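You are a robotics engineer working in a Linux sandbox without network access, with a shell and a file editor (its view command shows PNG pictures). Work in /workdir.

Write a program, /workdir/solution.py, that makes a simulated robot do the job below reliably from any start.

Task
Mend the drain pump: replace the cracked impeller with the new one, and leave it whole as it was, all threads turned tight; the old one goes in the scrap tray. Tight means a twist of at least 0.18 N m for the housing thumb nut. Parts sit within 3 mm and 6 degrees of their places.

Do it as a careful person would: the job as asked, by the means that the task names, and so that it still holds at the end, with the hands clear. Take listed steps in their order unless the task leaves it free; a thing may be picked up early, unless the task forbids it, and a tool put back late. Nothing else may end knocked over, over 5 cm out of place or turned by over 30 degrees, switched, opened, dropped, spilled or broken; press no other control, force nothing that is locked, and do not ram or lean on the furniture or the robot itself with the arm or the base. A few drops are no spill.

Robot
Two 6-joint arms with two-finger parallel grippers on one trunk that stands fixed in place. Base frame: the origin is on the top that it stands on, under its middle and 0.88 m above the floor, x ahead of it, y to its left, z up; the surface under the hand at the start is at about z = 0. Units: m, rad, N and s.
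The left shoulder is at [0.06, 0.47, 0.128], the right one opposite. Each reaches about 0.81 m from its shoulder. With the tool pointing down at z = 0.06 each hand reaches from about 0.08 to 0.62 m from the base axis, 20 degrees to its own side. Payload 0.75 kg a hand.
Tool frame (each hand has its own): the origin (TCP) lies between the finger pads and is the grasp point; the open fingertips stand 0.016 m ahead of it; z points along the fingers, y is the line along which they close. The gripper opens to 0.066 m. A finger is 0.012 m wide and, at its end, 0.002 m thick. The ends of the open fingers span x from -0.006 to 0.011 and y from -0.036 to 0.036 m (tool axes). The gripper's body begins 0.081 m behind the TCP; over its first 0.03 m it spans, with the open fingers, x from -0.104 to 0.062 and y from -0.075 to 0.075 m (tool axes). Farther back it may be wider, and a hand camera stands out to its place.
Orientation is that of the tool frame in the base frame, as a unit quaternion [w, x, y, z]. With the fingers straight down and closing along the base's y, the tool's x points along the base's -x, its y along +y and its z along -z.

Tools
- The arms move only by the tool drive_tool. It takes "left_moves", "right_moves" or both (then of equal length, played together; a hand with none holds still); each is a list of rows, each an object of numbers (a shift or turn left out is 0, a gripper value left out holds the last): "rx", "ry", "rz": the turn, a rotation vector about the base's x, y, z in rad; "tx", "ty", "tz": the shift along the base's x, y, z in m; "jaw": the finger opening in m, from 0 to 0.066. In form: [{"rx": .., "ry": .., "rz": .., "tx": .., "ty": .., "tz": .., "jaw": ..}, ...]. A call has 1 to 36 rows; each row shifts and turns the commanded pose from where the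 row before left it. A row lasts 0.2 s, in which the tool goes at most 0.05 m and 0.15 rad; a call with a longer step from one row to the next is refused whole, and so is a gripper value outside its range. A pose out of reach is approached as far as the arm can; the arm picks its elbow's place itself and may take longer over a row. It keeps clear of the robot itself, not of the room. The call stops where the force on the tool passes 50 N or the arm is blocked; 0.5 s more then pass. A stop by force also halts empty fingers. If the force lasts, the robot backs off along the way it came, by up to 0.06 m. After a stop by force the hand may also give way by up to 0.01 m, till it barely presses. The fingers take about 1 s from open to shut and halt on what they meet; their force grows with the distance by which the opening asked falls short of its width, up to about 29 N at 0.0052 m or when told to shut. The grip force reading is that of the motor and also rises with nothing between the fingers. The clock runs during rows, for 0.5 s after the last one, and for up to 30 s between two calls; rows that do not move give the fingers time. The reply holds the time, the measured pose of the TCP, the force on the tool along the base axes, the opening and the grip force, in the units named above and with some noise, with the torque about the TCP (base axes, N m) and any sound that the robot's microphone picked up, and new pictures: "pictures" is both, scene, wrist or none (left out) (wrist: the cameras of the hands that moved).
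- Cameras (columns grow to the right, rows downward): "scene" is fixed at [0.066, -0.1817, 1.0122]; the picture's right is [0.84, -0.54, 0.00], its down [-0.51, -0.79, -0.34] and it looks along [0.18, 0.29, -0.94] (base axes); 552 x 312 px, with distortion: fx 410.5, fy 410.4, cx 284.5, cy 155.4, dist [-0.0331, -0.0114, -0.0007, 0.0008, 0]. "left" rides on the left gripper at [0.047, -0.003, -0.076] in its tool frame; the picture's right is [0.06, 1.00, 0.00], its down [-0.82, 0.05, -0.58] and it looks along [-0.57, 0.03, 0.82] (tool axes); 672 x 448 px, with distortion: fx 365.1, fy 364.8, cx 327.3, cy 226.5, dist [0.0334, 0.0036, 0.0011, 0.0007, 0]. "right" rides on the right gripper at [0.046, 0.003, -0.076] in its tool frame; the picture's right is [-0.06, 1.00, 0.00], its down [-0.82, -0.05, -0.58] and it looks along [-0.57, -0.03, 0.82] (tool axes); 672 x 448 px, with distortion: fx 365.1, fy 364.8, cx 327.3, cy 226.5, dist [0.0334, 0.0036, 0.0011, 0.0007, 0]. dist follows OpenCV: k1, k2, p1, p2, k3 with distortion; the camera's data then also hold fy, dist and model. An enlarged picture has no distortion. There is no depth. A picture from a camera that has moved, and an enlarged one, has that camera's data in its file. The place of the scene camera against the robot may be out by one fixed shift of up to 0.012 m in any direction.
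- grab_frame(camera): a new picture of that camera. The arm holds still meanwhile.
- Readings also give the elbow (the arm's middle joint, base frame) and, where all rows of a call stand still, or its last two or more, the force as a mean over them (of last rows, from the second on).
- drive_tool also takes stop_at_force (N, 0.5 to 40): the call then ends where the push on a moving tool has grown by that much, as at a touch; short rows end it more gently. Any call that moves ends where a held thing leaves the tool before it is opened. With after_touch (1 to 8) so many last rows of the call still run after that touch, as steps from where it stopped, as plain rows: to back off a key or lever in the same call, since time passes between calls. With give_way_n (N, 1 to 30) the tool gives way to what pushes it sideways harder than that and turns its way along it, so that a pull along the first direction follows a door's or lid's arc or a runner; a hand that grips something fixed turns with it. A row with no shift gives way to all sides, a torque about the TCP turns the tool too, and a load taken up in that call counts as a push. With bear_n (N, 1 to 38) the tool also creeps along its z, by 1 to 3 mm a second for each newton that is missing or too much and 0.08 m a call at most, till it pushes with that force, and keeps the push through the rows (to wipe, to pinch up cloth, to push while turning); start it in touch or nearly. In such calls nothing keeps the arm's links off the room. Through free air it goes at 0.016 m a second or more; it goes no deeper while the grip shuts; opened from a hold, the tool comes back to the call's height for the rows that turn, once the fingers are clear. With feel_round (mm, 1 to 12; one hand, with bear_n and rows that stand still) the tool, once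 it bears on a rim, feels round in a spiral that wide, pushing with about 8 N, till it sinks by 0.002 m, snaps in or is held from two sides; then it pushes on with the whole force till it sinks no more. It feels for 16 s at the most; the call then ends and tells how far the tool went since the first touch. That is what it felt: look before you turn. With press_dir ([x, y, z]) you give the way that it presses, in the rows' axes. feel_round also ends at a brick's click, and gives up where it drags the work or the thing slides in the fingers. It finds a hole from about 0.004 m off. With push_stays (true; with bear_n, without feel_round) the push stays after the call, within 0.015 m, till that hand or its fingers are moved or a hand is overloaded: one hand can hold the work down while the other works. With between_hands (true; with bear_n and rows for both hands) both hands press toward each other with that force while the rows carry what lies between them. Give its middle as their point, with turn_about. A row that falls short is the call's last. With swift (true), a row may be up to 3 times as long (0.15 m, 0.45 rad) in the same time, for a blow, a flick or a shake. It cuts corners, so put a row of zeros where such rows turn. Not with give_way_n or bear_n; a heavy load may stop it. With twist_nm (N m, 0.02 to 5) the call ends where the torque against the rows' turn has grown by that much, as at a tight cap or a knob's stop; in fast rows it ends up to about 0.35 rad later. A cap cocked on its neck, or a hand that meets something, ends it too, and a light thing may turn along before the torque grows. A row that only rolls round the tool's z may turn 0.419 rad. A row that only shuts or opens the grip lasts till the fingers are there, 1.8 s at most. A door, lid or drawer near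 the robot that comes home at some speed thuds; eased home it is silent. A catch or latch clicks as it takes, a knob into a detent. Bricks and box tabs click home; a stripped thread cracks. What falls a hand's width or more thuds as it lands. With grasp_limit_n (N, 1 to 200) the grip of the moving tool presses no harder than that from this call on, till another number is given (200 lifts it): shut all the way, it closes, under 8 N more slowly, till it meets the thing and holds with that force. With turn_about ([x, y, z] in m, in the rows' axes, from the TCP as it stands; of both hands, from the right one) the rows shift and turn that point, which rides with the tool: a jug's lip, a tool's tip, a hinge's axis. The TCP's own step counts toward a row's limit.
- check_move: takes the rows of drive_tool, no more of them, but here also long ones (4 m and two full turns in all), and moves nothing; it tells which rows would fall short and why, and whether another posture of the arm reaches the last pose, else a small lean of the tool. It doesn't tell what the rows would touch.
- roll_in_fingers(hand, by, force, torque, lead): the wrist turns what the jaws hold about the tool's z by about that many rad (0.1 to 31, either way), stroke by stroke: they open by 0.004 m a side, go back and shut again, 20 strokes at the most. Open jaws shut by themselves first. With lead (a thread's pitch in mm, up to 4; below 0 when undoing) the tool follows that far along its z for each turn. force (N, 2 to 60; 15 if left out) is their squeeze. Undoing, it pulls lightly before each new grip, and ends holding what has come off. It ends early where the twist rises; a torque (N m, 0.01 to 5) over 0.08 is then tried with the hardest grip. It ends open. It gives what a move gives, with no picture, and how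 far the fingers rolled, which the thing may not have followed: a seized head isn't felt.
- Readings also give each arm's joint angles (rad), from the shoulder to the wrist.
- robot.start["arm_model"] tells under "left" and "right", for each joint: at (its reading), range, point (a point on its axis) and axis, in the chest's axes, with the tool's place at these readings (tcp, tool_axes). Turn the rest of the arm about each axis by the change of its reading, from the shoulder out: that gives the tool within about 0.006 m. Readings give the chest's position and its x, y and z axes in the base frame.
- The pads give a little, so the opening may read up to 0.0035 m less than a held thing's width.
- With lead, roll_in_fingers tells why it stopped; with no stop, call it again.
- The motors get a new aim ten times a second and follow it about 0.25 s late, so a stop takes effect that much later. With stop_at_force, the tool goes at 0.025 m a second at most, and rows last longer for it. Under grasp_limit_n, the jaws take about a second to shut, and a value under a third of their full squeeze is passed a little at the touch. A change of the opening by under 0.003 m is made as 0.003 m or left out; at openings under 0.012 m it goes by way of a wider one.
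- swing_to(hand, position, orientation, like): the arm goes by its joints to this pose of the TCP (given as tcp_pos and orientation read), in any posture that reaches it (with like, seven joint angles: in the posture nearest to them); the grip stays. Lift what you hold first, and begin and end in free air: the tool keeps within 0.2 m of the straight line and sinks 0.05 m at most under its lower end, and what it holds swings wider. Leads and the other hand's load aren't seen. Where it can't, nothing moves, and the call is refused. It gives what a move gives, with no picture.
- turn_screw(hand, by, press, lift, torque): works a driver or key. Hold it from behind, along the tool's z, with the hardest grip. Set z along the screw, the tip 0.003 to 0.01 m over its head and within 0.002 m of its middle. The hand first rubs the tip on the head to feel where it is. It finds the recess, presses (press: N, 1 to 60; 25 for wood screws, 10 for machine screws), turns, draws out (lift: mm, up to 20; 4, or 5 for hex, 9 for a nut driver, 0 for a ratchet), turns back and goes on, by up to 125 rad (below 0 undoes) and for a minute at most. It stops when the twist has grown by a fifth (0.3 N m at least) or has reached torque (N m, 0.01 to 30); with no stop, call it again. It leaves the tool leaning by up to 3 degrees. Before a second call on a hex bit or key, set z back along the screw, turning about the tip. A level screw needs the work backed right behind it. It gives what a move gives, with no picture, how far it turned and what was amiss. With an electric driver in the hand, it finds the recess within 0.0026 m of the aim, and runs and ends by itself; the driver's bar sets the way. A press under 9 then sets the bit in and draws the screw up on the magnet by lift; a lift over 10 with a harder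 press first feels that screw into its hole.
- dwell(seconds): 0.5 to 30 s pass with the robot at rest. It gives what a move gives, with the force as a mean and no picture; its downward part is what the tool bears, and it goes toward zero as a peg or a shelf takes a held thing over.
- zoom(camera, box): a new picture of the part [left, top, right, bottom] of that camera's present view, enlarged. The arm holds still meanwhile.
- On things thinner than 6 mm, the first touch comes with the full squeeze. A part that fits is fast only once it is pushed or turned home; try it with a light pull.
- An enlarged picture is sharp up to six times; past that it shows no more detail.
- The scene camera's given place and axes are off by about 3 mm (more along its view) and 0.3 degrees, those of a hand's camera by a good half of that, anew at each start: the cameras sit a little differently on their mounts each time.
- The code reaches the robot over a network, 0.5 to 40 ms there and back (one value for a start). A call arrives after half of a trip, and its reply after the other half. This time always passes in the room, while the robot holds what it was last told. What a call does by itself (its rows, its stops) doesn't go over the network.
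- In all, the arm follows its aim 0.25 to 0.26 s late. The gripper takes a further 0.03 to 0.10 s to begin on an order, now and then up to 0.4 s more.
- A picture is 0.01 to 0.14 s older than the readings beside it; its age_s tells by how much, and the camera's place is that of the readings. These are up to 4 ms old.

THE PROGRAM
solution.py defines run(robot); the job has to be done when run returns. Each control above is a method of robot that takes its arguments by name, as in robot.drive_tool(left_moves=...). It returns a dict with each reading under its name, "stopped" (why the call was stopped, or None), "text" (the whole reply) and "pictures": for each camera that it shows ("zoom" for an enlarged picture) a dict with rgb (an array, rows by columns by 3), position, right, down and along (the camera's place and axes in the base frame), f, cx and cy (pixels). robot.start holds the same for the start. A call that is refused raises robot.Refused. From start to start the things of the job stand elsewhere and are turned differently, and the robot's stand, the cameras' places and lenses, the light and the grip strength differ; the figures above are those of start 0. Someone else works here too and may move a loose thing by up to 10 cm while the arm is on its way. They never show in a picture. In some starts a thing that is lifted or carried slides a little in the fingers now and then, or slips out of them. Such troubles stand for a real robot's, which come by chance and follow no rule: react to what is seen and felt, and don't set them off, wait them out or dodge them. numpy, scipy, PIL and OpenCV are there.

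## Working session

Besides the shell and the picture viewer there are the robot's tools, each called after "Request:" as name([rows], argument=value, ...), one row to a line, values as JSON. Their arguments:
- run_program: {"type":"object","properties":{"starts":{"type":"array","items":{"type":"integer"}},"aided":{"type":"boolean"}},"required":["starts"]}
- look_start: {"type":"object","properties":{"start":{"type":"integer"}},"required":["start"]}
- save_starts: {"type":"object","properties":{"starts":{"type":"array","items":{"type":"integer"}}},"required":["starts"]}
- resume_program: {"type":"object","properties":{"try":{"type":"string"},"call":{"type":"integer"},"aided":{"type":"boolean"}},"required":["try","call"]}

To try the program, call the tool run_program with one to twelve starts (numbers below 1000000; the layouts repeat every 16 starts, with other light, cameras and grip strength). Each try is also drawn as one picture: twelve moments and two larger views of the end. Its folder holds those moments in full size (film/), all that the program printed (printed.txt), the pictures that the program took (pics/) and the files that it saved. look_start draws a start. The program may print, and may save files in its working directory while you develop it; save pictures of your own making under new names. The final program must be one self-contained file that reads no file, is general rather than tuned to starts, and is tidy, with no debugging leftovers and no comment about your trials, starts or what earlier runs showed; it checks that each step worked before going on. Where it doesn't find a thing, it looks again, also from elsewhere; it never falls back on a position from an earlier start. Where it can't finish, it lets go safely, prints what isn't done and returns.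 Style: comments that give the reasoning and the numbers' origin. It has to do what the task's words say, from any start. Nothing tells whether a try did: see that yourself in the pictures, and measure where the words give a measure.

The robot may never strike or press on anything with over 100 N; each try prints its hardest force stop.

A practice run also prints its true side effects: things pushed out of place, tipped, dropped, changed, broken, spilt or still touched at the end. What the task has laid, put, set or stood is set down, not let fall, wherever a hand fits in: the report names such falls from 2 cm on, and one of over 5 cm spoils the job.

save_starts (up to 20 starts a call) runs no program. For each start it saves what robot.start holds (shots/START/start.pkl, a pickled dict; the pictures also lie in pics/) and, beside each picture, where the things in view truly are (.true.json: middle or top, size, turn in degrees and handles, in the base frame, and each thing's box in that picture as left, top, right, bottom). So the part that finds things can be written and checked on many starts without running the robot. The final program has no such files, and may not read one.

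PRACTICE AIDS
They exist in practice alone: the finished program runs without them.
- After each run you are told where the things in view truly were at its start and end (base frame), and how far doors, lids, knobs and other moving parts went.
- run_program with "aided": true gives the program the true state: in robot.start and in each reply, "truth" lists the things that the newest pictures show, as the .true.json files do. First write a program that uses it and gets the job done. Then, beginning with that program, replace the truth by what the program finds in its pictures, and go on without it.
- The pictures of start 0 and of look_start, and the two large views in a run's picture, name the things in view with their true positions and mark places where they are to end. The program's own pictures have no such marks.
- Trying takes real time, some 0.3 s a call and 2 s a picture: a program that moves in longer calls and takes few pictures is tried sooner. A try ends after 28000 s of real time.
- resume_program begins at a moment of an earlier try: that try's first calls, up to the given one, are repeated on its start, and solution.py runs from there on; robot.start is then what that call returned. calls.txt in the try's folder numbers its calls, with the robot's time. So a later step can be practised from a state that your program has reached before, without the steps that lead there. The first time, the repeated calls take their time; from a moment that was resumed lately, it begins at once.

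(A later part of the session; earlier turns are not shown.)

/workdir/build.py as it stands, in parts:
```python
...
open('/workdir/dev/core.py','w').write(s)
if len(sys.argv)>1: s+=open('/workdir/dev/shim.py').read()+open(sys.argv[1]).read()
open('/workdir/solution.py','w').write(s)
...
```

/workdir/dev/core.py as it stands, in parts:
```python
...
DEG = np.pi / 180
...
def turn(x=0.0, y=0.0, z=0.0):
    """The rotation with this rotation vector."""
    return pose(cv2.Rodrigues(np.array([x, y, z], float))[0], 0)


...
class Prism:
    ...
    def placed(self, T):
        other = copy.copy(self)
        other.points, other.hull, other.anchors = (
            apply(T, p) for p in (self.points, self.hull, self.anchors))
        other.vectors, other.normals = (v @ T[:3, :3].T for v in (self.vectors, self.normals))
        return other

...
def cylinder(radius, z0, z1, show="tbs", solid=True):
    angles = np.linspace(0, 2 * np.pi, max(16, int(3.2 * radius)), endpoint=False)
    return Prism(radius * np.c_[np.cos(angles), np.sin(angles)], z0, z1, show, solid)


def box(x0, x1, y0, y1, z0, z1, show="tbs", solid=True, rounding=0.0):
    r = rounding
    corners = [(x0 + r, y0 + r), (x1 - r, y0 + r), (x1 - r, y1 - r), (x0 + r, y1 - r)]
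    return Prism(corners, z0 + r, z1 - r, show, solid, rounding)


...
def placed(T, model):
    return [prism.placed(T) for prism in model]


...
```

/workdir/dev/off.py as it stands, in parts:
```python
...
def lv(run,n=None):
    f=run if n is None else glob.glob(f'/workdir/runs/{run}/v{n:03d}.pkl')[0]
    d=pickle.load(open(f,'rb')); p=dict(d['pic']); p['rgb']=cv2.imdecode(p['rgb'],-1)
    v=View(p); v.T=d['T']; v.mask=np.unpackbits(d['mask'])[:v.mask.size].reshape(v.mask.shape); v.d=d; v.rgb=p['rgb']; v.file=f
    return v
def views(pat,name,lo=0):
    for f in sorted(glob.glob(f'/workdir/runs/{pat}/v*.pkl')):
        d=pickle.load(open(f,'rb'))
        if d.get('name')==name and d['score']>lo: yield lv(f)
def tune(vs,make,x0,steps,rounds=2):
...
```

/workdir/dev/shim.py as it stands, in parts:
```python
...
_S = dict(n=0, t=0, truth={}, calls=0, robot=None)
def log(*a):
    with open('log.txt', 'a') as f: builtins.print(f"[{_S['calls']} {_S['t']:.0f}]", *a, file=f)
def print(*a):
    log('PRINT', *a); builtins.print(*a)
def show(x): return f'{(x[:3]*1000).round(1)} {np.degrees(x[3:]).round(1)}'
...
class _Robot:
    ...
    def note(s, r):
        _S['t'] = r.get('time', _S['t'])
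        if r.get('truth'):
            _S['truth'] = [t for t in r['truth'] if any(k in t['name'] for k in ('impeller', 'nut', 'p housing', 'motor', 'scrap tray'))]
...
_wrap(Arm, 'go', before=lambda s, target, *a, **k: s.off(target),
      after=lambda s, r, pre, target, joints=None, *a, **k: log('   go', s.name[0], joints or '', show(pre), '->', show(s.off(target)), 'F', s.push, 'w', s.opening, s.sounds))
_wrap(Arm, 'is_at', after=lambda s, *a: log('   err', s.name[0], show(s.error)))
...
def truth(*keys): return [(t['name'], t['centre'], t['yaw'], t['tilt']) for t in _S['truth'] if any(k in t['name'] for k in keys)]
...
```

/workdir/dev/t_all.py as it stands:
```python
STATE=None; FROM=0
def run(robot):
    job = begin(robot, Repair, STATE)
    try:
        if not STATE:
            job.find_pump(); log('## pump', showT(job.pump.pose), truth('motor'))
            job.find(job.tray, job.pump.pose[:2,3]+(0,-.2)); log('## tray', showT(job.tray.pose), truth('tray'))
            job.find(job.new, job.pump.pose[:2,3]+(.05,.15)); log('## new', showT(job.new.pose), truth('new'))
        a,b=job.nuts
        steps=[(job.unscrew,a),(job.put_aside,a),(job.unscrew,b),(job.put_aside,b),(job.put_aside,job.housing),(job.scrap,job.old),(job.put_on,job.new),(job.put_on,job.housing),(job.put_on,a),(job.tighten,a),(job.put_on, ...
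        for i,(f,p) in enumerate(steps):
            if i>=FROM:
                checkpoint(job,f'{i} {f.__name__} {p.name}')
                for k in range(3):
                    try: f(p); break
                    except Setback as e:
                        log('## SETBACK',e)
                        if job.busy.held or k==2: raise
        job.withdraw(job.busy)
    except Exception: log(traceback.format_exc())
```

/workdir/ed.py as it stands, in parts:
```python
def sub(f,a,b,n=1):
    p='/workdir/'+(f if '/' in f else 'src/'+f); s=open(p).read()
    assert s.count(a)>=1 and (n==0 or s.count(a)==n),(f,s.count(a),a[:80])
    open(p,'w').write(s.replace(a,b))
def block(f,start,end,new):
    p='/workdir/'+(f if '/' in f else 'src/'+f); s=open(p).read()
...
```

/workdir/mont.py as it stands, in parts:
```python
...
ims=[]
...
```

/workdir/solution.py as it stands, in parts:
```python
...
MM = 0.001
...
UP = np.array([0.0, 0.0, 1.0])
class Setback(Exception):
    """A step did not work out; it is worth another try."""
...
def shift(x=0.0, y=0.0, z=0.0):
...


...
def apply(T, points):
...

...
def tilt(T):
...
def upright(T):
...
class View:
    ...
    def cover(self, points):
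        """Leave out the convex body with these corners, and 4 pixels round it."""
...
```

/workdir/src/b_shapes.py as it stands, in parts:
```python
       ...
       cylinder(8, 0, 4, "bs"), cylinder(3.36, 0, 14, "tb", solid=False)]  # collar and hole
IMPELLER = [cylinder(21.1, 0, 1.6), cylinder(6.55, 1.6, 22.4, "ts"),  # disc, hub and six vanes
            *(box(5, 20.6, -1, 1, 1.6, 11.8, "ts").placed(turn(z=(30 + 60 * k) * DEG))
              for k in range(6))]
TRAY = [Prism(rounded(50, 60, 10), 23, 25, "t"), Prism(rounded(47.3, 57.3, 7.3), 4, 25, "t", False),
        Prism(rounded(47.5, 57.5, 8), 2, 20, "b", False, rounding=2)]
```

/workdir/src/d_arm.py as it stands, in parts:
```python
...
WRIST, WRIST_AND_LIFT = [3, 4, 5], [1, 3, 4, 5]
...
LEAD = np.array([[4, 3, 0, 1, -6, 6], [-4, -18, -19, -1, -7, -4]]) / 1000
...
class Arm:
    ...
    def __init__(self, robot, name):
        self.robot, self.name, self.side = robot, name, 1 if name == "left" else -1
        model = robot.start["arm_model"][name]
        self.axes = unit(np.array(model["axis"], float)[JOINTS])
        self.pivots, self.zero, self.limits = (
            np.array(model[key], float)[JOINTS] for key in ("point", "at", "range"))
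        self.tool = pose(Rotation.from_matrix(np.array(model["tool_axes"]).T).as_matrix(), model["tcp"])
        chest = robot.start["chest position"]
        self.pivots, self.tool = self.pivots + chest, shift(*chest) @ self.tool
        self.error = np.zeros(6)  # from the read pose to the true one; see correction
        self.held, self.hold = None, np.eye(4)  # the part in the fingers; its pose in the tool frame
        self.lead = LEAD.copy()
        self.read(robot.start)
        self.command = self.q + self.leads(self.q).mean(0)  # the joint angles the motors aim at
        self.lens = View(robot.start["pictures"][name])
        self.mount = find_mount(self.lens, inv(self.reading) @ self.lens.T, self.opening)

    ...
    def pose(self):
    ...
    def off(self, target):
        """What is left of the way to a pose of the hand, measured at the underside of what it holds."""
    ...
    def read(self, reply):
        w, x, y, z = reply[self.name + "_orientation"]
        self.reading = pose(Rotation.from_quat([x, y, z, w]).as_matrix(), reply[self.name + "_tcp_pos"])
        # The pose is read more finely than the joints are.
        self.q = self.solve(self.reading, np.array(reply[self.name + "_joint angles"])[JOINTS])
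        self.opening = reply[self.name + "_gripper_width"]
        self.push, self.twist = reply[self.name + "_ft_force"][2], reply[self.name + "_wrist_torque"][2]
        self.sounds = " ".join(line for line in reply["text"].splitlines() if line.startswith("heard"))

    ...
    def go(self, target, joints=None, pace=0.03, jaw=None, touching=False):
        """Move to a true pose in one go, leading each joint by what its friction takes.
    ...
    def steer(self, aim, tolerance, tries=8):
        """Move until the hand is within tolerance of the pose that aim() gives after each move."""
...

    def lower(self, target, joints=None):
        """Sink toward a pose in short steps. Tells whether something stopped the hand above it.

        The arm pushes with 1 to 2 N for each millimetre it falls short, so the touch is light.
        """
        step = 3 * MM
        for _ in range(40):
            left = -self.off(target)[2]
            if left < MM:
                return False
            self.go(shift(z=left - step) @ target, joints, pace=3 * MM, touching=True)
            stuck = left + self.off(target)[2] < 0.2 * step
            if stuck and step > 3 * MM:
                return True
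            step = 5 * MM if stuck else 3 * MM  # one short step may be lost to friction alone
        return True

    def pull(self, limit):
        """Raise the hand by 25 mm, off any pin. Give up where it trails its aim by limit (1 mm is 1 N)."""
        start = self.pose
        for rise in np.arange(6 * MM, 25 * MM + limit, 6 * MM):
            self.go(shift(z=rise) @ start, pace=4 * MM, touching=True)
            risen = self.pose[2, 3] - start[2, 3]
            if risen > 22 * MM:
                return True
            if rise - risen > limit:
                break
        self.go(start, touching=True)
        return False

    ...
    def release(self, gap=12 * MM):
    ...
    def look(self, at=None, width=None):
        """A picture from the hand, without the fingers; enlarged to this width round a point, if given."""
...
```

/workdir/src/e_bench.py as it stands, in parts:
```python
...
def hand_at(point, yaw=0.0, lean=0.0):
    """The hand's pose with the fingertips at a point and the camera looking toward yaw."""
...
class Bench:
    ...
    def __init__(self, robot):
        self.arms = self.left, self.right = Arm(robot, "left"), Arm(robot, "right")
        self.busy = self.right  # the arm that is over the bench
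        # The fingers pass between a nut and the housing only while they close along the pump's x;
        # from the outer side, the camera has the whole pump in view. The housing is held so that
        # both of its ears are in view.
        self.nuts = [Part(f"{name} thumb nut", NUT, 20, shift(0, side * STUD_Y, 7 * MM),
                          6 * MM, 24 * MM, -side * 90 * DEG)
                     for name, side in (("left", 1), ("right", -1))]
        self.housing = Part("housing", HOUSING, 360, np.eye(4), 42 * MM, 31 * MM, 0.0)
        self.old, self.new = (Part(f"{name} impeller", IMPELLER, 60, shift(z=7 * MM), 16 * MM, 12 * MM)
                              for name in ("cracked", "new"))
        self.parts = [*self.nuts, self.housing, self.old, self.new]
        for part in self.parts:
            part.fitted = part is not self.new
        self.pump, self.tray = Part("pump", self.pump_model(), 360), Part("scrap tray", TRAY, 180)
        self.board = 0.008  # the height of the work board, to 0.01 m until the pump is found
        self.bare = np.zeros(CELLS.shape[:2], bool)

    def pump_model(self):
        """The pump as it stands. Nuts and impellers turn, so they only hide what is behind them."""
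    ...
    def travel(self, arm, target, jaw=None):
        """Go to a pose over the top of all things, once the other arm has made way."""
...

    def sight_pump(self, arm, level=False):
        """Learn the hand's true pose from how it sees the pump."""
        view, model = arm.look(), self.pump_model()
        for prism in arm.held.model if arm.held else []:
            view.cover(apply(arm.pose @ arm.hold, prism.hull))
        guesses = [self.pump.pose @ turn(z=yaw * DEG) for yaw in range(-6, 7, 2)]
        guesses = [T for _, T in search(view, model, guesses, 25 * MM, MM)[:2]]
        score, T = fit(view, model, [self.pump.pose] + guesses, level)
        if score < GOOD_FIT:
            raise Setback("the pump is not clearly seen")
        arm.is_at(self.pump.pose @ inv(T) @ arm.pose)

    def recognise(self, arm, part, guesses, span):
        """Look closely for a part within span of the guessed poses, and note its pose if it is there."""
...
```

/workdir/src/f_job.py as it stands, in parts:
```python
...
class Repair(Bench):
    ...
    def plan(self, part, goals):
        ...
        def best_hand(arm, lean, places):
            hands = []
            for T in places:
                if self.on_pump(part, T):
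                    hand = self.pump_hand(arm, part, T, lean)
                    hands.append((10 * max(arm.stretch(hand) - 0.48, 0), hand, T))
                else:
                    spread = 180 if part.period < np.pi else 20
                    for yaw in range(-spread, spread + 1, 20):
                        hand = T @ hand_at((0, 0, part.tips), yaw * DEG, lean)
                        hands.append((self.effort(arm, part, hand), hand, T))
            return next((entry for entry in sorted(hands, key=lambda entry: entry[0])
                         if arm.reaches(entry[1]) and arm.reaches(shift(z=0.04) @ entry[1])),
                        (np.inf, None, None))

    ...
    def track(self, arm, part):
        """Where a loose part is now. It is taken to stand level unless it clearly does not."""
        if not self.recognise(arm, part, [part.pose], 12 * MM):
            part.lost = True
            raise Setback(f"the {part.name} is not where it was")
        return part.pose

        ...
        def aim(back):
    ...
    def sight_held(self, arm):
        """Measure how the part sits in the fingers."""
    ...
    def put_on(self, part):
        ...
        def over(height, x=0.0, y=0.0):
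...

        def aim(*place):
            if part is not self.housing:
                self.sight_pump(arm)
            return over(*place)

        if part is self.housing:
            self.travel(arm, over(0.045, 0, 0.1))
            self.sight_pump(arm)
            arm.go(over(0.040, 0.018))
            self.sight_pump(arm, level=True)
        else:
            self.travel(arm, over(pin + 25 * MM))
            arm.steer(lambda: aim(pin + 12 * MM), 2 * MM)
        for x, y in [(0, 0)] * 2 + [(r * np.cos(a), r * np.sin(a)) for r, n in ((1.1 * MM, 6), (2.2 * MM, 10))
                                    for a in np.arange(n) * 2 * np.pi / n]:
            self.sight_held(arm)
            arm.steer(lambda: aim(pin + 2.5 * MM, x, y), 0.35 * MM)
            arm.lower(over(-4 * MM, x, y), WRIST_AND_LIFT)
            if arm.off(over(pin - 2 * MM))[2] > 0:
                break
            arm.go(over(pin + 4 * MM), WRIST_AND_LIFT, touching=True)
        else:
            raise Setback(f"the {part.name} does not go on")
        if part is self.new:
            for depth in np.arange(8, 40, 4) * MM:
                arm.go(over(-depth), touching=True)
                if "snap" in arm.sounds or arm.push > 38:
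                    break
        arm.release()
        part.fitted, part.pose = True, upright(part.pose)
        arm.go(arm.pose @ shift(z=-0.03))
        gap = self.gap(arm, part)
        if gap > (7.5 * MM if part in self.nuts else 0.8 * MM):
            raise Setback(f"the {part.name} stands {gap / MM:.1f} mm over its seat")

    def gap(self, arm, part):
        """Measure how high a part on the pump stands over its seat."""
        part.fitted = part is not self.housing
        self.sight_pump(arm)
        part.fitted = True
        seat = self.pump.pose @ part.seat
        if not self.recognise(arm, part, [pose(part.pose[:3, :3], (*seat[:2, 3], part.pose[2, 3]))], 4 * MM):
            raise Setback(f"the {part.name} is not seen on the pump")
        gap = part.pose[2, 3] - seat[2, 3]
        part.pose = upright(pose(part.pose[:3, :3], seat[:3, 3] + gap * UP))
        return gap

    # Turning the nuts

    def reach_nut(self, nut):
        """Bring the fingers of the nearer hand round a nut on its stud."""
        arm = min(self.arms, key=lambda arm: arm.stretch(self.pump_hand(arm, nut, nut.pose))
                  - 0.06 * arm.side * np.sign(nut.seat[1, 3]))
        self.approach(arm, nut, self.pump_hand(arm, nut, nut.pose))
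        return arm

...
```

View /tmp/m.png

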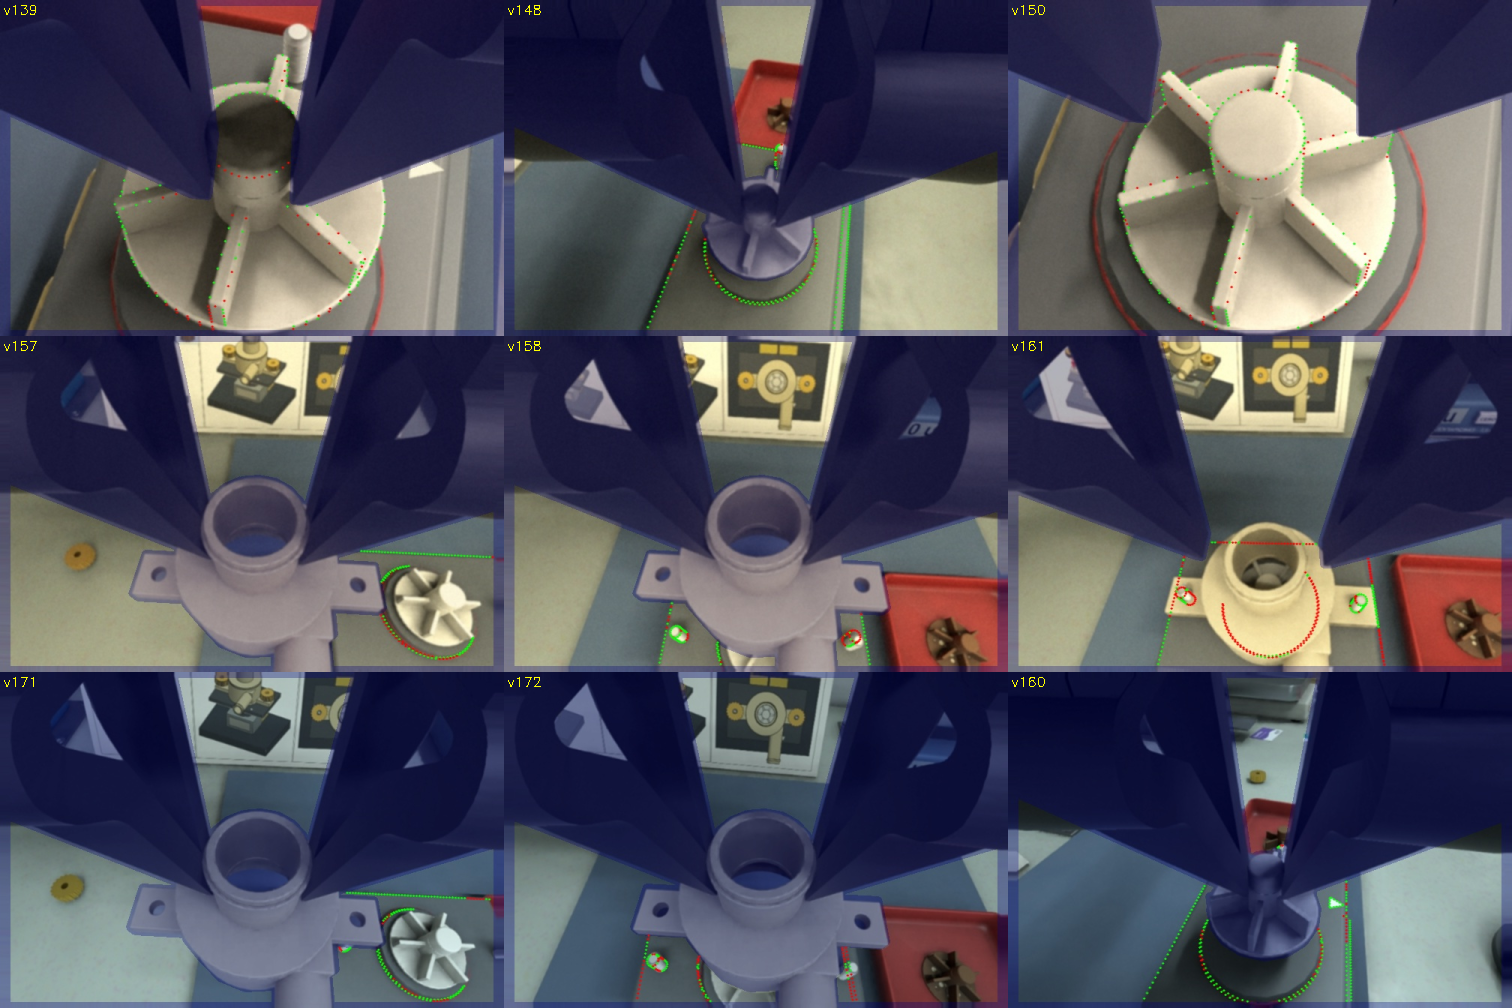

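```bash
cd /workdir; sed -n '/CHECKPOINT 6/,$p' runs/022_start10/log.txt | grep -E '##|fit' | cut -c1-140; f=$(ls runs/022_start10/v*.jpg | tail -n 4); python3 mont.py /tmp/m.png 2 .9 flip $f; cat > /tmp/t2.py <<'E'
exec(open('/workdir/dev/off.py').read())
vs=list(views('022*','imp',.55))[::2]; print(len(vs))
def mk(rd,hd,rh,hh,rv,wv,hv,rt,r0):
    return [cylinder(rd, 0, hd), cylinder(rh, hd, hh-.8, "s"),cylinder(rt, hd, hh, "t"),
            *(box(r0, rv, -wv, wv, hd, hv, "ts").placed(turn(z=(30 + 60 * k) * DEG)) for k in range(6))]
x,Ts=tune(vs,mk,[21.1,1.6,6.55,22.4,20.6,1,11.8,6.55,5],[0,.1,.05,.1,.08,.04,.1,.05,0],2)
print([round(float((T-v.d['fitT'])[2,3]*1000),2) for v,T in zip(vs,Ts)])
E
python3 /tmp/t2.py
```

```text
[329 688] ## CHECKPOINT 6 put_on new impeller
[329 688] ## plan new impeller left [262. 215.  35.] yaw -44 lean 29 | [223.  48. 133.] yaw -89 lean 0 |
[335 700]   fit v132 imp 0.16 [258.  187.9  13. ] yaw -1.6 tilt 38.9  0.1s
[335 700] ## SETBACK the new impeller is not where it was
[340 706]   fit v134 imp 0.22 [566.2 117.7  28.9] yaw 7.5 tilt 11.1  0.1s
[341 706]   fit v135 imp 0.25 [549.6  19.6 -13.5] yaw 45.6 tilt 23.2  0.1s
[342 706]   fit v136 imp 0.25 [480.1  52.2   6.9] yaw 21.1 tilt 28.1  0.1s
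[345 711]   fit v138 imp 0.21 [564.4 119.7  21.2] yaw -19.1 tilt 5.5  0.1s
[346 711]   fit v139 imp 0.32 [566.8  74.4   4.3] yaw -6.0 tilt 26.3  0.1s
[347 711]   fit v140 imp 0.21 [549.5 176.   11.6] yaw -1.9 tilt 26.1  0.1s
[350 715]   fit v142 imp 0.73 [258.1 199.6   6.3] yaw 10.6 tilt 28.6  0.1s
[350 715] ## plan new impeller left [260. 213.  36.] yaw -44 lean 29 | [223.  48. 133.] yaw -89 lean 0 |
[353 722]   fit v143 imp 0.12 [265.5 175.4  -2.1] yaw 15.5 tilt 21.4  0.1s
[353 722] ## SETBACK the new impeller is not where it was
[358 728]   fit v145 imp 0.21 [598.4  97.5   9.4] yaw -16.7 tilt 5.5  0.1s
[359 728]   fit v146 imp 0.23 [551.   20.1 -14.1] yaw 46.6 tilt 23.2  0.1s
[360 728]   fit v147 imp 0.40 [564.3 172.6  11. ] yaw 34.7 tilt 36.3  0.1s
[363 733]   fit v149 imp 0.22 [575.8 100.1  19. ] yaw -34.4 tilt 36.4  0.1s
[364 733]   fit v150 imp 0.27 [560.8  67.2   9.8] yaw -16.4 tilt 26.2  0.1s
[365 733]   fit v151 imp 0.22 [549.2 177.1  10.2] yaw -1.9 tilt 26.0  0.1s
[368 737]   fit v153 imp 0.72 [257.7 199.9   6.3] yaw 10.5 tilt 28.6  0.1s
[368 737] ## plan new impeller left [260. 213.  36.] yaw -44 lean 29 | [223.  48. 133.] yaw -89 lean 0 |
[371 744]   fit v154 imp 0.17 [258.5 183.9   8.6] yaw 2.8 tilt 43.0  0.1s
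[371 744] ## SETBACK the new impeller is not where it was
16
start 0.7731566019616527
[21.1, 1.3, 6.55, 22.4, 20.6, 0.96, 11.7, 6.5, 5] 0.8079296093577603
[21.1, 1.2, 6.6, 22.4, 20.6, 0.96, 11.7, 6.5, 5] 0.8128241480982479
[-0.12, 0.35, 0.31, 0.31, 0.25, 0.74, 0.69, -0.33, 0.19, 0.21, 0.05, 0.11, 0.42, 0.08, 0.08, 0.13]
```

View /tmp/m.png

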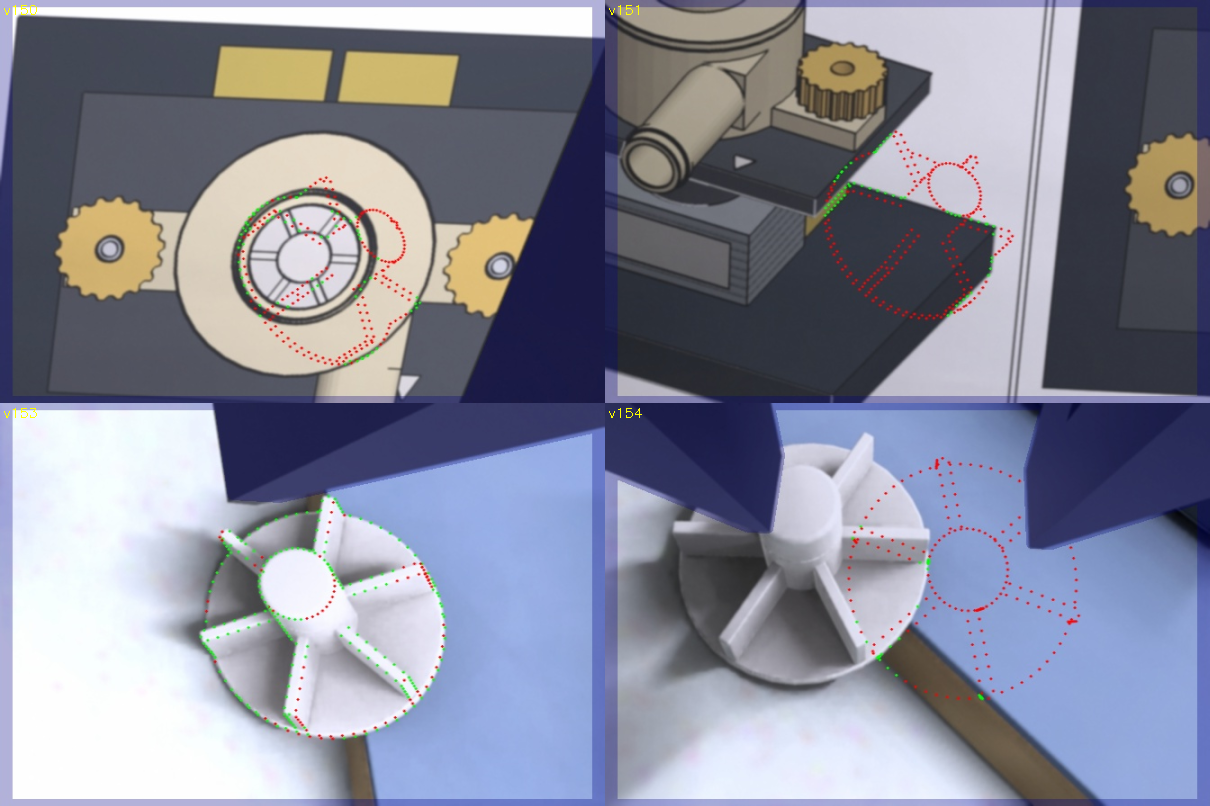

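```bash
cd /workdir; python3 - <<'E'
from ed import *
block('b_shapes.py','IMPELLER = [','TRAY = [','''IMPELLER = [cylinder(21.1, 0, 1.3), cylinder(6.55, 1.3, 22.4, "ts"),  # disc, hub and six vanes
            *(box(5, 20.6, -0.96, 0.96, 1.3, 11.7, "ts").placed(turn(z=(30 + 60 * k) * DEG))
              for k in range(6))]
''')
block('d_arm.py','    def lower(self','    def pull(','''    def lower(self, target, joints=None):
        """Sink toward a pose in short steps. Tells whether something stopped the hand above it.

        Friction alone can hold up a short step, or read as a push; a touch does both.
        """
        step = 3 * MM
        for _ in range(40):
            left = -self.off(target)[2]
            if left < MM:
                return False
            self.go(shift(z=left - step) @ target, joints, pace=3 * MM, touching=True)
            stuck = left + self.off(target)[2] < 0.2 * step
            if stuck and step > 3 * MM and (self.push > 7 or step > 10 * MM):
                return True
            step = step + 2 * MM if stuck else 3 * MM
        return True

''')
sub('d_arm.py','''        self.sounds = " ".join(''','''        self.sounds += " ".join(''')
sub('d_arm.py','''        self.lead = LEAD.copy()
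''','''        self.lead, self.sounds = LEAD.copy(), ""
''')
sub('dev/shim.py',"'w', s.opening, s.sounds)","'w', s.opening, _S.pop('heard',''))")
sub('dev/shim.py',"""        if r.get('truth'):""","""        h = ' '.join(l for l in r['text'].splitlines() if l.startswith('heard'))
        if h: log('##', h)
        if r.get('stopped'): log('## STOPPED', r['stopped'])
        if r.get('truth'):""")
sub('e_bench.py','42 * MM, 31 * MM, 0.0)','42 * MM, 31 * MM, 18 * DEG)')
sub('e_bench.py','''The housing is held so that
        # both of its ears are in view.''','''The housing is held so that
        # both of its ears and, past them, two opposite corners of the plate are in view.''')
sub('e_bench.py','''    def sight_pump(self, arm, level=False):
        """Learn the hand's true pose from how it sees the pump."""
        view, model = arm.look(), self.pump_model()
        for prism in arm.held.model if arm.held else []:
            view.cover(apply(arm.pose @ arm.hold, prism.hull))
''','''    def sight_pump(self, arm, level=False):
        """Learn the hand's true pose from how it sees the pump; with level, all but its tilt."""
        view, model = arm.look(), self.pump_model()
        if arm.held:
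            arm.held.pose = arm.pose @ arm.hold
        for part in self.parts:
            if not part.fitted and part.pose is not None and part.pose[2, 3] > self.board + 0.05:
                for prism in part.model:
                    view.cover(apply(part.pose, prism.hull))
''')
sub('f_job.py','''        if not self.recognise(arm, part, [part.pose], 12 * MM):
''','''        if not any(self.recognise(arm, part, [part.pose], span) for span in (8 * MM, 40 * MM)):
''')
sub('f_job.py','''hand = T @ hand_at((0, 0, part.tips), yaw * DEG, lean)''','''hand = T @ hand_at((0, 0, part.tips), (part.facing or 0) + yaw * DEG, lean)''')
sub('f_job.py','spread = 180 if part.period < np.pi else 20','spread = 180 if part.period < np.pi else 0')
block('f_job.py','        def aim(*place):','    # Turning the nuts','''        def aim(*place):
            self.sight_pump(arm, level=part is self.housing)
            return over(*place)

        if part is self.housing:
            self.travel(arm, over(0.045, -0.03, 0.1))
            self.sight_pump(arm)
        self.travel(arm, over(pin + 25 * MM))
        arm.steer(lambda: aim(pin + 15 * MM), 3 * MM)
        self.sight_held(arm)
        for x, y in [(0, 0)] * 2 + [(r * np.cos(a), r * np.sin(a)) for r, n in ((1.1 * MM, 6), (2.2 * MM, 10))
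                                    for a in np.arange(n) * 2 * np.pi / n]:
            arm.steer(lambda: aim(pin + 3 * MM, x, y), 0.4 * MM)
            arm.lower(over(pin - 4 * MM, x, y), WRIST_AND_LIFT)
            self.sight_held(arm)
            off = arm.off(aim(pin))
            log('## entered?', show(off), truth(part.name[-7:]))
            if off[2] > 2 * MM:
                break
            arm.go(over(pin + 4 * MM), touching=True)
        else:
            raise Setback(f"the {part.name} does not go on")
        arm.sounds = ""
        arm.lower(over(-4 * MM))
        if part is self.new:
            for depth in np.arange(8, 40, 4) * MM:
                if "snap" in arm.sounds or arm.push > 38:
                    break
                arm.go(over(-depth), touching=True)
        arm.release()
        part.fitted, part.pose = True, upright(part.pose)
        arm.go(arm.pose @ shift(z=-0.03))
        gap = self.gap(arm, part)
        if gap > (7.5 * MM if part in self.nuts else 1.5 * MM):
            raise Setback(f"the {part.name} stands {gap / MM:.1f} mm over its seat")

    def gap(self, arm, part):
        """Measure how high a part on the pump stands over its seat."""
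        self.sight_pump(arm)
        if part is self.housing:
            part.fitted = False
            self.sight_pump(arm, level=True)
            part.fitted = True
        seat = self.pump.pose @ part.seat
        if not self.recognise(arm, part, [pose(part.pose[:3, :3], (*seat[:2, 3], part.pose[2, 3]))], 4 * MM):
            raise Setback(f"the {part.name} is not seen on the pump")
        gap = part.pose[2, 3] - seat[2, 3]
        part.pose = upright(pose(part.pose[:3, :3], seat[:3, 3] + gap * UP))
        return gap

''')
E
cat > go.py <<'E'
# usage: go.py run_dir step  -> builds solution.py to resume at that checkpoint
import sys,re,subprocess
s=open('/workdir/dev/t_all.py').read()
if len(sys.argv)>1:
    run,step=sys.argv[1:3]
    n=re.findall(r'\[(\d+) \d+\] ## CHECKPOINT %s '%step,open(f'/workdir/runs/{run}/log.txt').read())[0]
    s=s.replace('STATE=None; FROM=0',f'STATE="/workdir/runs/{run}/state_{n}.pkl"; FROM={step}'); print('call',n)
open('/tmp/t_run.py','w').write(s); subprocess.run(['python3','/workdir/build.py','/tmp/t_run.py'])
E
python3 go.py 022_start2 7; grep 'CHECKPOINT [67]' runs/022_start{7,10}/log.txt
```

```text
1267 lines
call 421
runs/022_start7/log.txt:[321 675] ## CHECKPOINT 6 put_on new impeller
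runs/022_start7/log.txt:[382 739] ## CHECKPOINT 7 put_on housing
runs/022_start10/log.txt:[329 688] ## CHECKPOINT 6 put_on new impeller
```

Request:
resume_program(try="022_start2", call=421, aided=true)

```text
start 2: the program ran to its end; ended at 853 s after 60 calls; force stops 0; side effects: drainer housing is still touched; picture: runs/023_start2/film.png
truly, at the start (base frame, m): pump housing middle [0.21, 0.079, 0.119], turned -90.0 degrees; new impeller middle [0.327, 0.081, 0.018], turned -90.0 degrees; housing thumb nut middle [0.231, 0.126, 0.102], turned -90.0 degrees; housing thumb nut middle [0.23, 0.032, 0.102], turned -90.0 degrees; cracked impeller middle [0.23, 0.079, 0.107], turned -90.0 degrees; drainer scrap top [0.244, -0.081, 0.01], turned -90.0 degrees; scrap tray middle [0.244, -0.081, 0.019], turned -90.0 degrees; drain pump motor middle [0.23, 0.079, 0.058], turned -90.0 degrees; sponge middle [0.448, -0.05, 0.55]; order card middle [0.44, 0.057, 0.536], turned 180.0 degrees; drain pump work board middle [0.315, 0.038, 0.0], turned -90.0 degrees; counter zero key middle [0.485, -0.171, 0.027], slid to -0.0 (shut 0.0, open 0.003); token counter switch middle [0.478, -0.206, 0.023], turned to -0.0 degrees (shut 0.0, open 40.0); drain pump leaflet middle [0.586, 0.206, 0.127], turned -90.0 degrees; token counter weighing pan middle [0.564, -0.153, 0.079], slid to 0.0 (shut -0.002, open 0.024); ink pad middle [0.599, -0.069, 0.542], turned -90.0 degrees
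truly, at the end (base frame, m): pump housing middle [0.218, 0.06, 0.138], turned -90.0 degrees; new impeller middle [0.234, 0.064, 0.107], turned -32.0 degrees; housing thumb nut middle [0.313, -0.259, 0.001], turned 120.0 degrees; cracked impeller middle [0.243, -0.084, 0.022], turned -81.0 degrees; drainer scrap top [0.245, -0.082, 0.01], turned -90.0 degrees; drain pump motor middle [0.234, 0.064, 0.058], turned -91.0 degrees; drain pump work board middle [0.315, 0.038, 0.0], turned -90.0 degrees; scrap tray middle [0.245, -0.082, 0.019], turned -90.0 degrees; ticket printer switch middle [0.451, -0.495, 0.072], turned to 40.0 degrees (shut 0.0, open 40.0); print key middle [0.494, -0.453, 0.093], slid to -0.0 (shut 0.0, open 0.003); wash card middle [0.221, -0.511, -0.005], turned -175.0 degrees; wash card middle [0.351, -0.502, -0.005], turned -98.0 degrees; ticket printer lid middle [0.569, -0.454, 0.095], turned to -0.0 degrees (shut 0.0, open 100.0); token counter switch middle [0.478, -0.206, 0.023], turned to -0.0 degrees (shut 0.0, open 40.0); ticket roll middle [0.57, -0.454, 0.058], turned 90.0 degrees; counter zero key middle [0.485, -0.171, 0.027], slid to -0.0 (shut 0.0, open 0.003)
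truly, parts that move: counter zero key slides from 0 (shut) to 3 (open) mm: -0 at the start, -0 to -0 on the way, -0 at the end; token counter switch turns from 0 (shut) to 40 (open) degrees: -0 at the start, -0 to -0 on the way, -0 at the end; token counter weighing pan slides from -2 (shut) to 24 (open) mm: 0 at the start, 0 to 0 on the way, 0 at the end; ticket printer switch turns from 0 (shut) to 40 (open) degrees: 40 at the start, 40 to 40 on the way, 40 at the end; print key slides from 0 (shut) to 3 (open) mm: -0 at the start, -0 to -0 on the way, -0 at the end; ticket printer lid turns from 0 (shut) to 100 (open) degrees: -0 at the start, -0 to -0 on the way, -0 at the end; sealer time dial turns from 0 (shut) to 180 (open) degrees: 120 at the start, 120 to 120 on the way, 120 at the end
```

```bash
cd /workdir; d=$(ls -d runs/* | tail -n 1); echo $d; sed -n '1,/CHECKPOINT 8/p' $d/log.txt | tail -n +22| cut -c1-120; sed -n '/CHECKPOINT 8/,$p' $d/log.txt | grep -E '##|PRINT' | sed 's/housing thumb //g' | cut -c1-170; tail -n 3 $d/log.txt
```

```text
runs/023_start2
[440 822]   fit v171 pump 0.81 [234.1  85.3  87.6] yaw -0.4 tilt 1.8  0.1s
[440 822]    err l [-3.4 -1.6  3.9] [ 3.1 -1.  -2.2]
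[441 824]    go l  [  33.4 -101.2   -3.7] [-1.8  0.3 -1. ] -> [-0.6  0.5  2.7] [-0.4  0.2 -0.5] F -3.1 w 0.0304 
[442 824]   fit v172 pump 0.61 [231.2  85.8  90.1] yaw -0.3 tilt 0.0 level 0.1s
[442 824]    err l [-2.1 -1.4  0.6] [ 3.1 -1.  -1.4]
[443 826]    go l [1, 3, 4, 5] [-1.9  0.3 -3.9] [-0.4  0.2 -1.3] -> [-0.6  0.9  0.9] [-0.9 -0.4 -0.4] F -0.7 w 0.0304 
[444 826]   fit v173 pump 0.63 [232.7  86.5  86. ] yaw 0.6 tilt 0.0 level 0.1s
[444 826]    err l [-2.3 -1.8  1.4] [ 3.1 -0.9 -1.6]
[445 826]   fit v174 housing 0.92 [232.8  84.6 118.8] yaw 0.7 tilt 1.0  0.1s
[445 826] ## hold housing [ -1.6   0.8 -58. ] yaw -16.9 tilt 1.4
[446 826]   fit v175 pump 0.60 [232.5  86.   86.9] yaw 0.4 tilt 0.0 level 0.1s
[446 826]    err l [-2.3 -1.9  1.4] [ 3.2 -0.9 -1.6]
[447 828]    go l  [ -0.2   1.3 -12. ] [-0.9 -0.4 -0.3] -> [ 0.8 -0.5  0. ] [-0.  -0.  -0.1] F 1.6 w 0.0304 
[448 828]   fit v176 pump 0.61 [232.2  85.7  86.4] yaw 0.6 tilt 0.0 level 0.1s
[448 828]    err l [-2.1 -1.7  1.8] [ 3.2 -0.9 -1.7]
[449 829]    go l [3, 4, 5] [ 0.5 -0.7 -0.4] [-0.1 -0.   0. ] -> [ 0.5 -0.7 -0.4] [-0.1 -0.   0. ] F 2.6 w 0.0304 
[450 829]   fit v177 pump 0.66 [232.3  85.9  87.1] yaw 0.4 tilt 0.0 level 0.1s
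[450 829]    err l [-1.9 -1.6  1.6] [ 3.2 -0.9 -1.7]
[451 830]    go l [3, 4, 5] [ 0.4 -0.8 -0.1] [-0.1 -0.  -0. ] -> [ 0.4 -0.8 -0.1] [-0.1 -0.  -0. ] F -0.3 w 0.0304 
[452 830]   fit v178 pump 0.63 [232.5  86.4  86.7] yaw 0.5 tilt 0.0 level 0.1s
[452 830]    err l [-1.9 -2.   1.7] [ 3.2 -0.9 -1.7]
[453 832]    go l [3, 4, 5] [ 0.4 -0.5 -0.3] [-0.1 -0.   0. ] -> [ 0.4 -0.4 -0.3] [-0.1 -0.   0. ] F 0.9 w 0.0304 
[454 832]   fit v179 pump 0.68 [232.5  85.9  86.8] yaw 0.5 tilt 0.0 level 0.1s
[454 832]    err l [-1.9 -1.9  1.7] [ 3.2 -0.8 -1.7]
[455 833]    go l [3, 4, 5] [ 0.4 -0.4 -0.3] [-0.1 -0.   0. ] -> [ 0.2 -0.4 -0.4] [-0.1  0.1  0. ] F 1.7 w 0.0304 
[456 833]   fit v180 pump 0.67 [232.7  86.   86.7] yaw 0.5 tilt 0.0 level 0.1s
[456 833]    err l [-2.1 -1.9  1.8] [ 3.2 -0.8 -1.8]
[457 834]    go l [3, 4, 5] [ 0.4 -0.4 -0.5] [-0.2  0.1  0.1] -> [ 0.2 -0.1 -0.9] [-0.2  0.1  0.1] F -2.1 w 0.0304 
[458 834]   fit v181 pump 0.60 [232.5  86.   86.6] yaw 0.5 tilt 0.0 level 0.1s
[458 834]    err l [-2.1 -2.   2. ] [ 3.2 -0.8 -1.8]
[459 836]    go l [1, 3, 4, 5] [ 0.3 -0.1 -3. ] [-0.2  0.1  0.1] -> [-1.7  2.1 -3.1] [ 0.3  0.5 -0.4] F 2.9 w 0.0304 
[460 837]    go l [1, 3, 4, 5] [-1.7  2.1 -5. ] [ 0.3  0.5 -0.4] -> [-1.6  2.2 -5. ] [ 0.3  0.5 -0.1] F 4.2 w 0.0304 
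[461 838]    go l [1, 3, 4, 5] [-1.6  2.2 -7. ] [ 0.3  0.5 -0.1] -> [-1.5  3.3 -6.4] [0.2 0.4 0.1] F 7.6 w 0.0304 
[461 838] ## lower True [-1.5  3.3 -7.6] [0.2 0.4 0.1] 7.6
[462 838]   fit v182 housing 0.91 [234.5  83.1 107.4] yaw 0.7 tilt 1.0  0.1s
[462 838] ## hold housing [ -1.    1.1 -58. ] yaw -16.7 tilt 2.2
[463 838]   fit v183 pump 0.66 [232.3  85.4  87.4] yaw 0.3 tilt 0.0 level 0.1s
[463 838]    err l [-1.9 -1.4  1.4] [ 3.2 -0.8 -1.6]
[463 838] ## entered? [-2.2  2.3 -3.1] [-0.3  1.  -0.4] [('pump housing', [0.214, 0.079, 0.137], -92.0, 1), ('housing th
[464 840]    go l  [-2.2  2.3  0.9] [-0.3  1.  -0.4] -> [-0.1  2.1 -0.7] [0.3 0.2 0.1] F 1.0 w 0.0304 
[465 840]   fit v184 pump 0.53 [233.4  66.2  83.5] yaw 1.7 tilt 0.0 level 0.1s
[465 840]    err l [-2.5 18.3  4.8] [ 3.2 -0.9 -2.8]
[466 841]    go l  [  0.4 -17.6  -5. ] [0.3 0.2 1.3] -> [ -0.4 -10.4  -3. ] [-1.2 -0.3 -0.3] F 6.4 w 0.0304 
[467 841]   fit v185 pump 0.59 [233.2  82.3  85.8] yaw 0.7 tilt 0.0 level 0.1s
[467 841]    err l [-3.1 22.   5.7] [ 3.2 -0.9 -3. ]
[468 843]    go l  [  0.3 -14.1  -4. ] [-1.1 -0.3 -0.1] -> [ -0.8 -13.   -4.4] [-1.7 -0.1 -0.5] F 10.5 w 0.0304 
[469 843]   fit v186 pump 0.61 [233.4  85.5  86.6] yaw 0.4 tilt 0.0 level 0.1s
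[469 843]    err l [-4.  22.5  5.9] [ 3.1 -0.9 -2.9]
[470 844]    go l  [  0.1 -13.4  -4.6] [-1.7 -0.1 -0.6] -> [  0.1 -12.1  -4.9] [-1.7 -0.3 -0.5] F 12.4 w 0.0304 
[471 844]   fit v187 pump 0.60 [232.4  85.5  86.6] yaw 0.5 tilt 0.0 level 0.1s
[471 844]    err l [-4.  23.   6.2] [ 3.1 -1.  -2.9]
[472 846]    go l  [  0.  -12.6  -5.1] [-1.6 -0.3 -0.5] -> [ -0.3 -10.8  -5.4] [-1.5 -0.3 -0.1] F 13.7 w 0.0304 
[473 846]   fit v188 pump 0.64 [232.9  85.1  86.8] yaw 0.3 tilt 0.0 level 0.1s
[473 846]    err l [-4.4 23.9  6.1] [ 3.1 -1.  -2.7]
[474 848]    go l  [  0.1 -11.6  -5.4] [-1.4 -0.3 -0.3] -> [-0.1 -9.8 -5.4] [-1.3 -0.3 -0.3] F 18.7 w 0.0304 
[475 848]   fit v189 pump 0.71 [231.6 109.5  90.8] yaw 0.8 tilt 0.0 level 0.1s
[475 848]    err l [-3.6  0.3  2.2] [ 3.1 -1.  -3. ]
[476 850]    go l  [-0.9 13.8 -1.5] [-1.4 -0.3 -0. ] -> [ 2.6  9.9 -0.3] [ 1.9 -0.3  0.2] F 0.7 w 0.0304 
[477 850]   fit v190 pump 0.78 [234.9  72.8  88.7] yaw 0.3 tilt 0.0 level 0.1s
[477 850]    err l [-6.  13.5  0.3] [ 3.1 -1.  -2.8]
[478 851]    go l  [ 5.  -3.2  1.6] [ 1.9 -0.3  0. ] -> [6.1 9.4 2.8] [ 0.9 -0.4  0.6] F 2.1 w 0.0304 
[479 851]   fit v191 pump 0.69 [232.5  86.2  87.2] yaw 0.3 tilt 0.0 level 0.1s
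[479 851]    err l [-6.  13.2 -0.2] [ 3.1 -1.  -2.6]
[480 852]    go l  [6.1 9.7 3.3] [ 0.9 -0.4  0.4] -> [-0.9  7.   1.1] [1.5 0.  0.3] F 0.5 w 0.0304 
[481 852]   fit v192 pump 0.77 [232.3  86.   86.7] yaw 0.6 tilt 0.0 level 0.1s
[481 852]    err l [-5.8 13.1 -0. ] [ 3.1 -1.  -2.7]
[481 852] ## SETBACK the hand does not get to its place
[481 852] Traceback (most recent call last):
  File "solution.py", line 1262, in run
    try: f(p); break
         ~^^^
  File "solution.py", line 1059, in put_on
    arm.steer(lambda: aim(pin + 3 * MM, x, y), 0.4 * MM)
    ~~~~~~~~~^^^^^^^^^^^^^^^^^^^^^^^^^^^^^^^^^^^^^^^^^^^
  File "solution.py", line 619, in steer
    raise Setback("the hand does not get to its place")
<run_path>.Setback: the hand does not get to its place

    raise Setback("the hand does not get to its place")
<run_path>.Setback: the hand does not get to its place
```

```bash
cd /workdir; cat > /tmp/t2.py <<'E'
exec(open('/workdir/dev/off.py').read())
v=lv('023*',183); im=v.rgb[...,::-1].astype(float); im=(255*(im/255)**.55).astype(np.uint8)
o=cv2.imread('/workdir/runs/023_start2/v183.jpg')
cv2.imwrite('/tmp/m.png',cv2.resize(np.vstack([o[:240],im[:240]])[::-1,::-1],None,fx=2,fy=2,interpolation=cv2.INTER_CUBIC))
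E
python3 /tmp/t2.py
```

```text
(no output)
```

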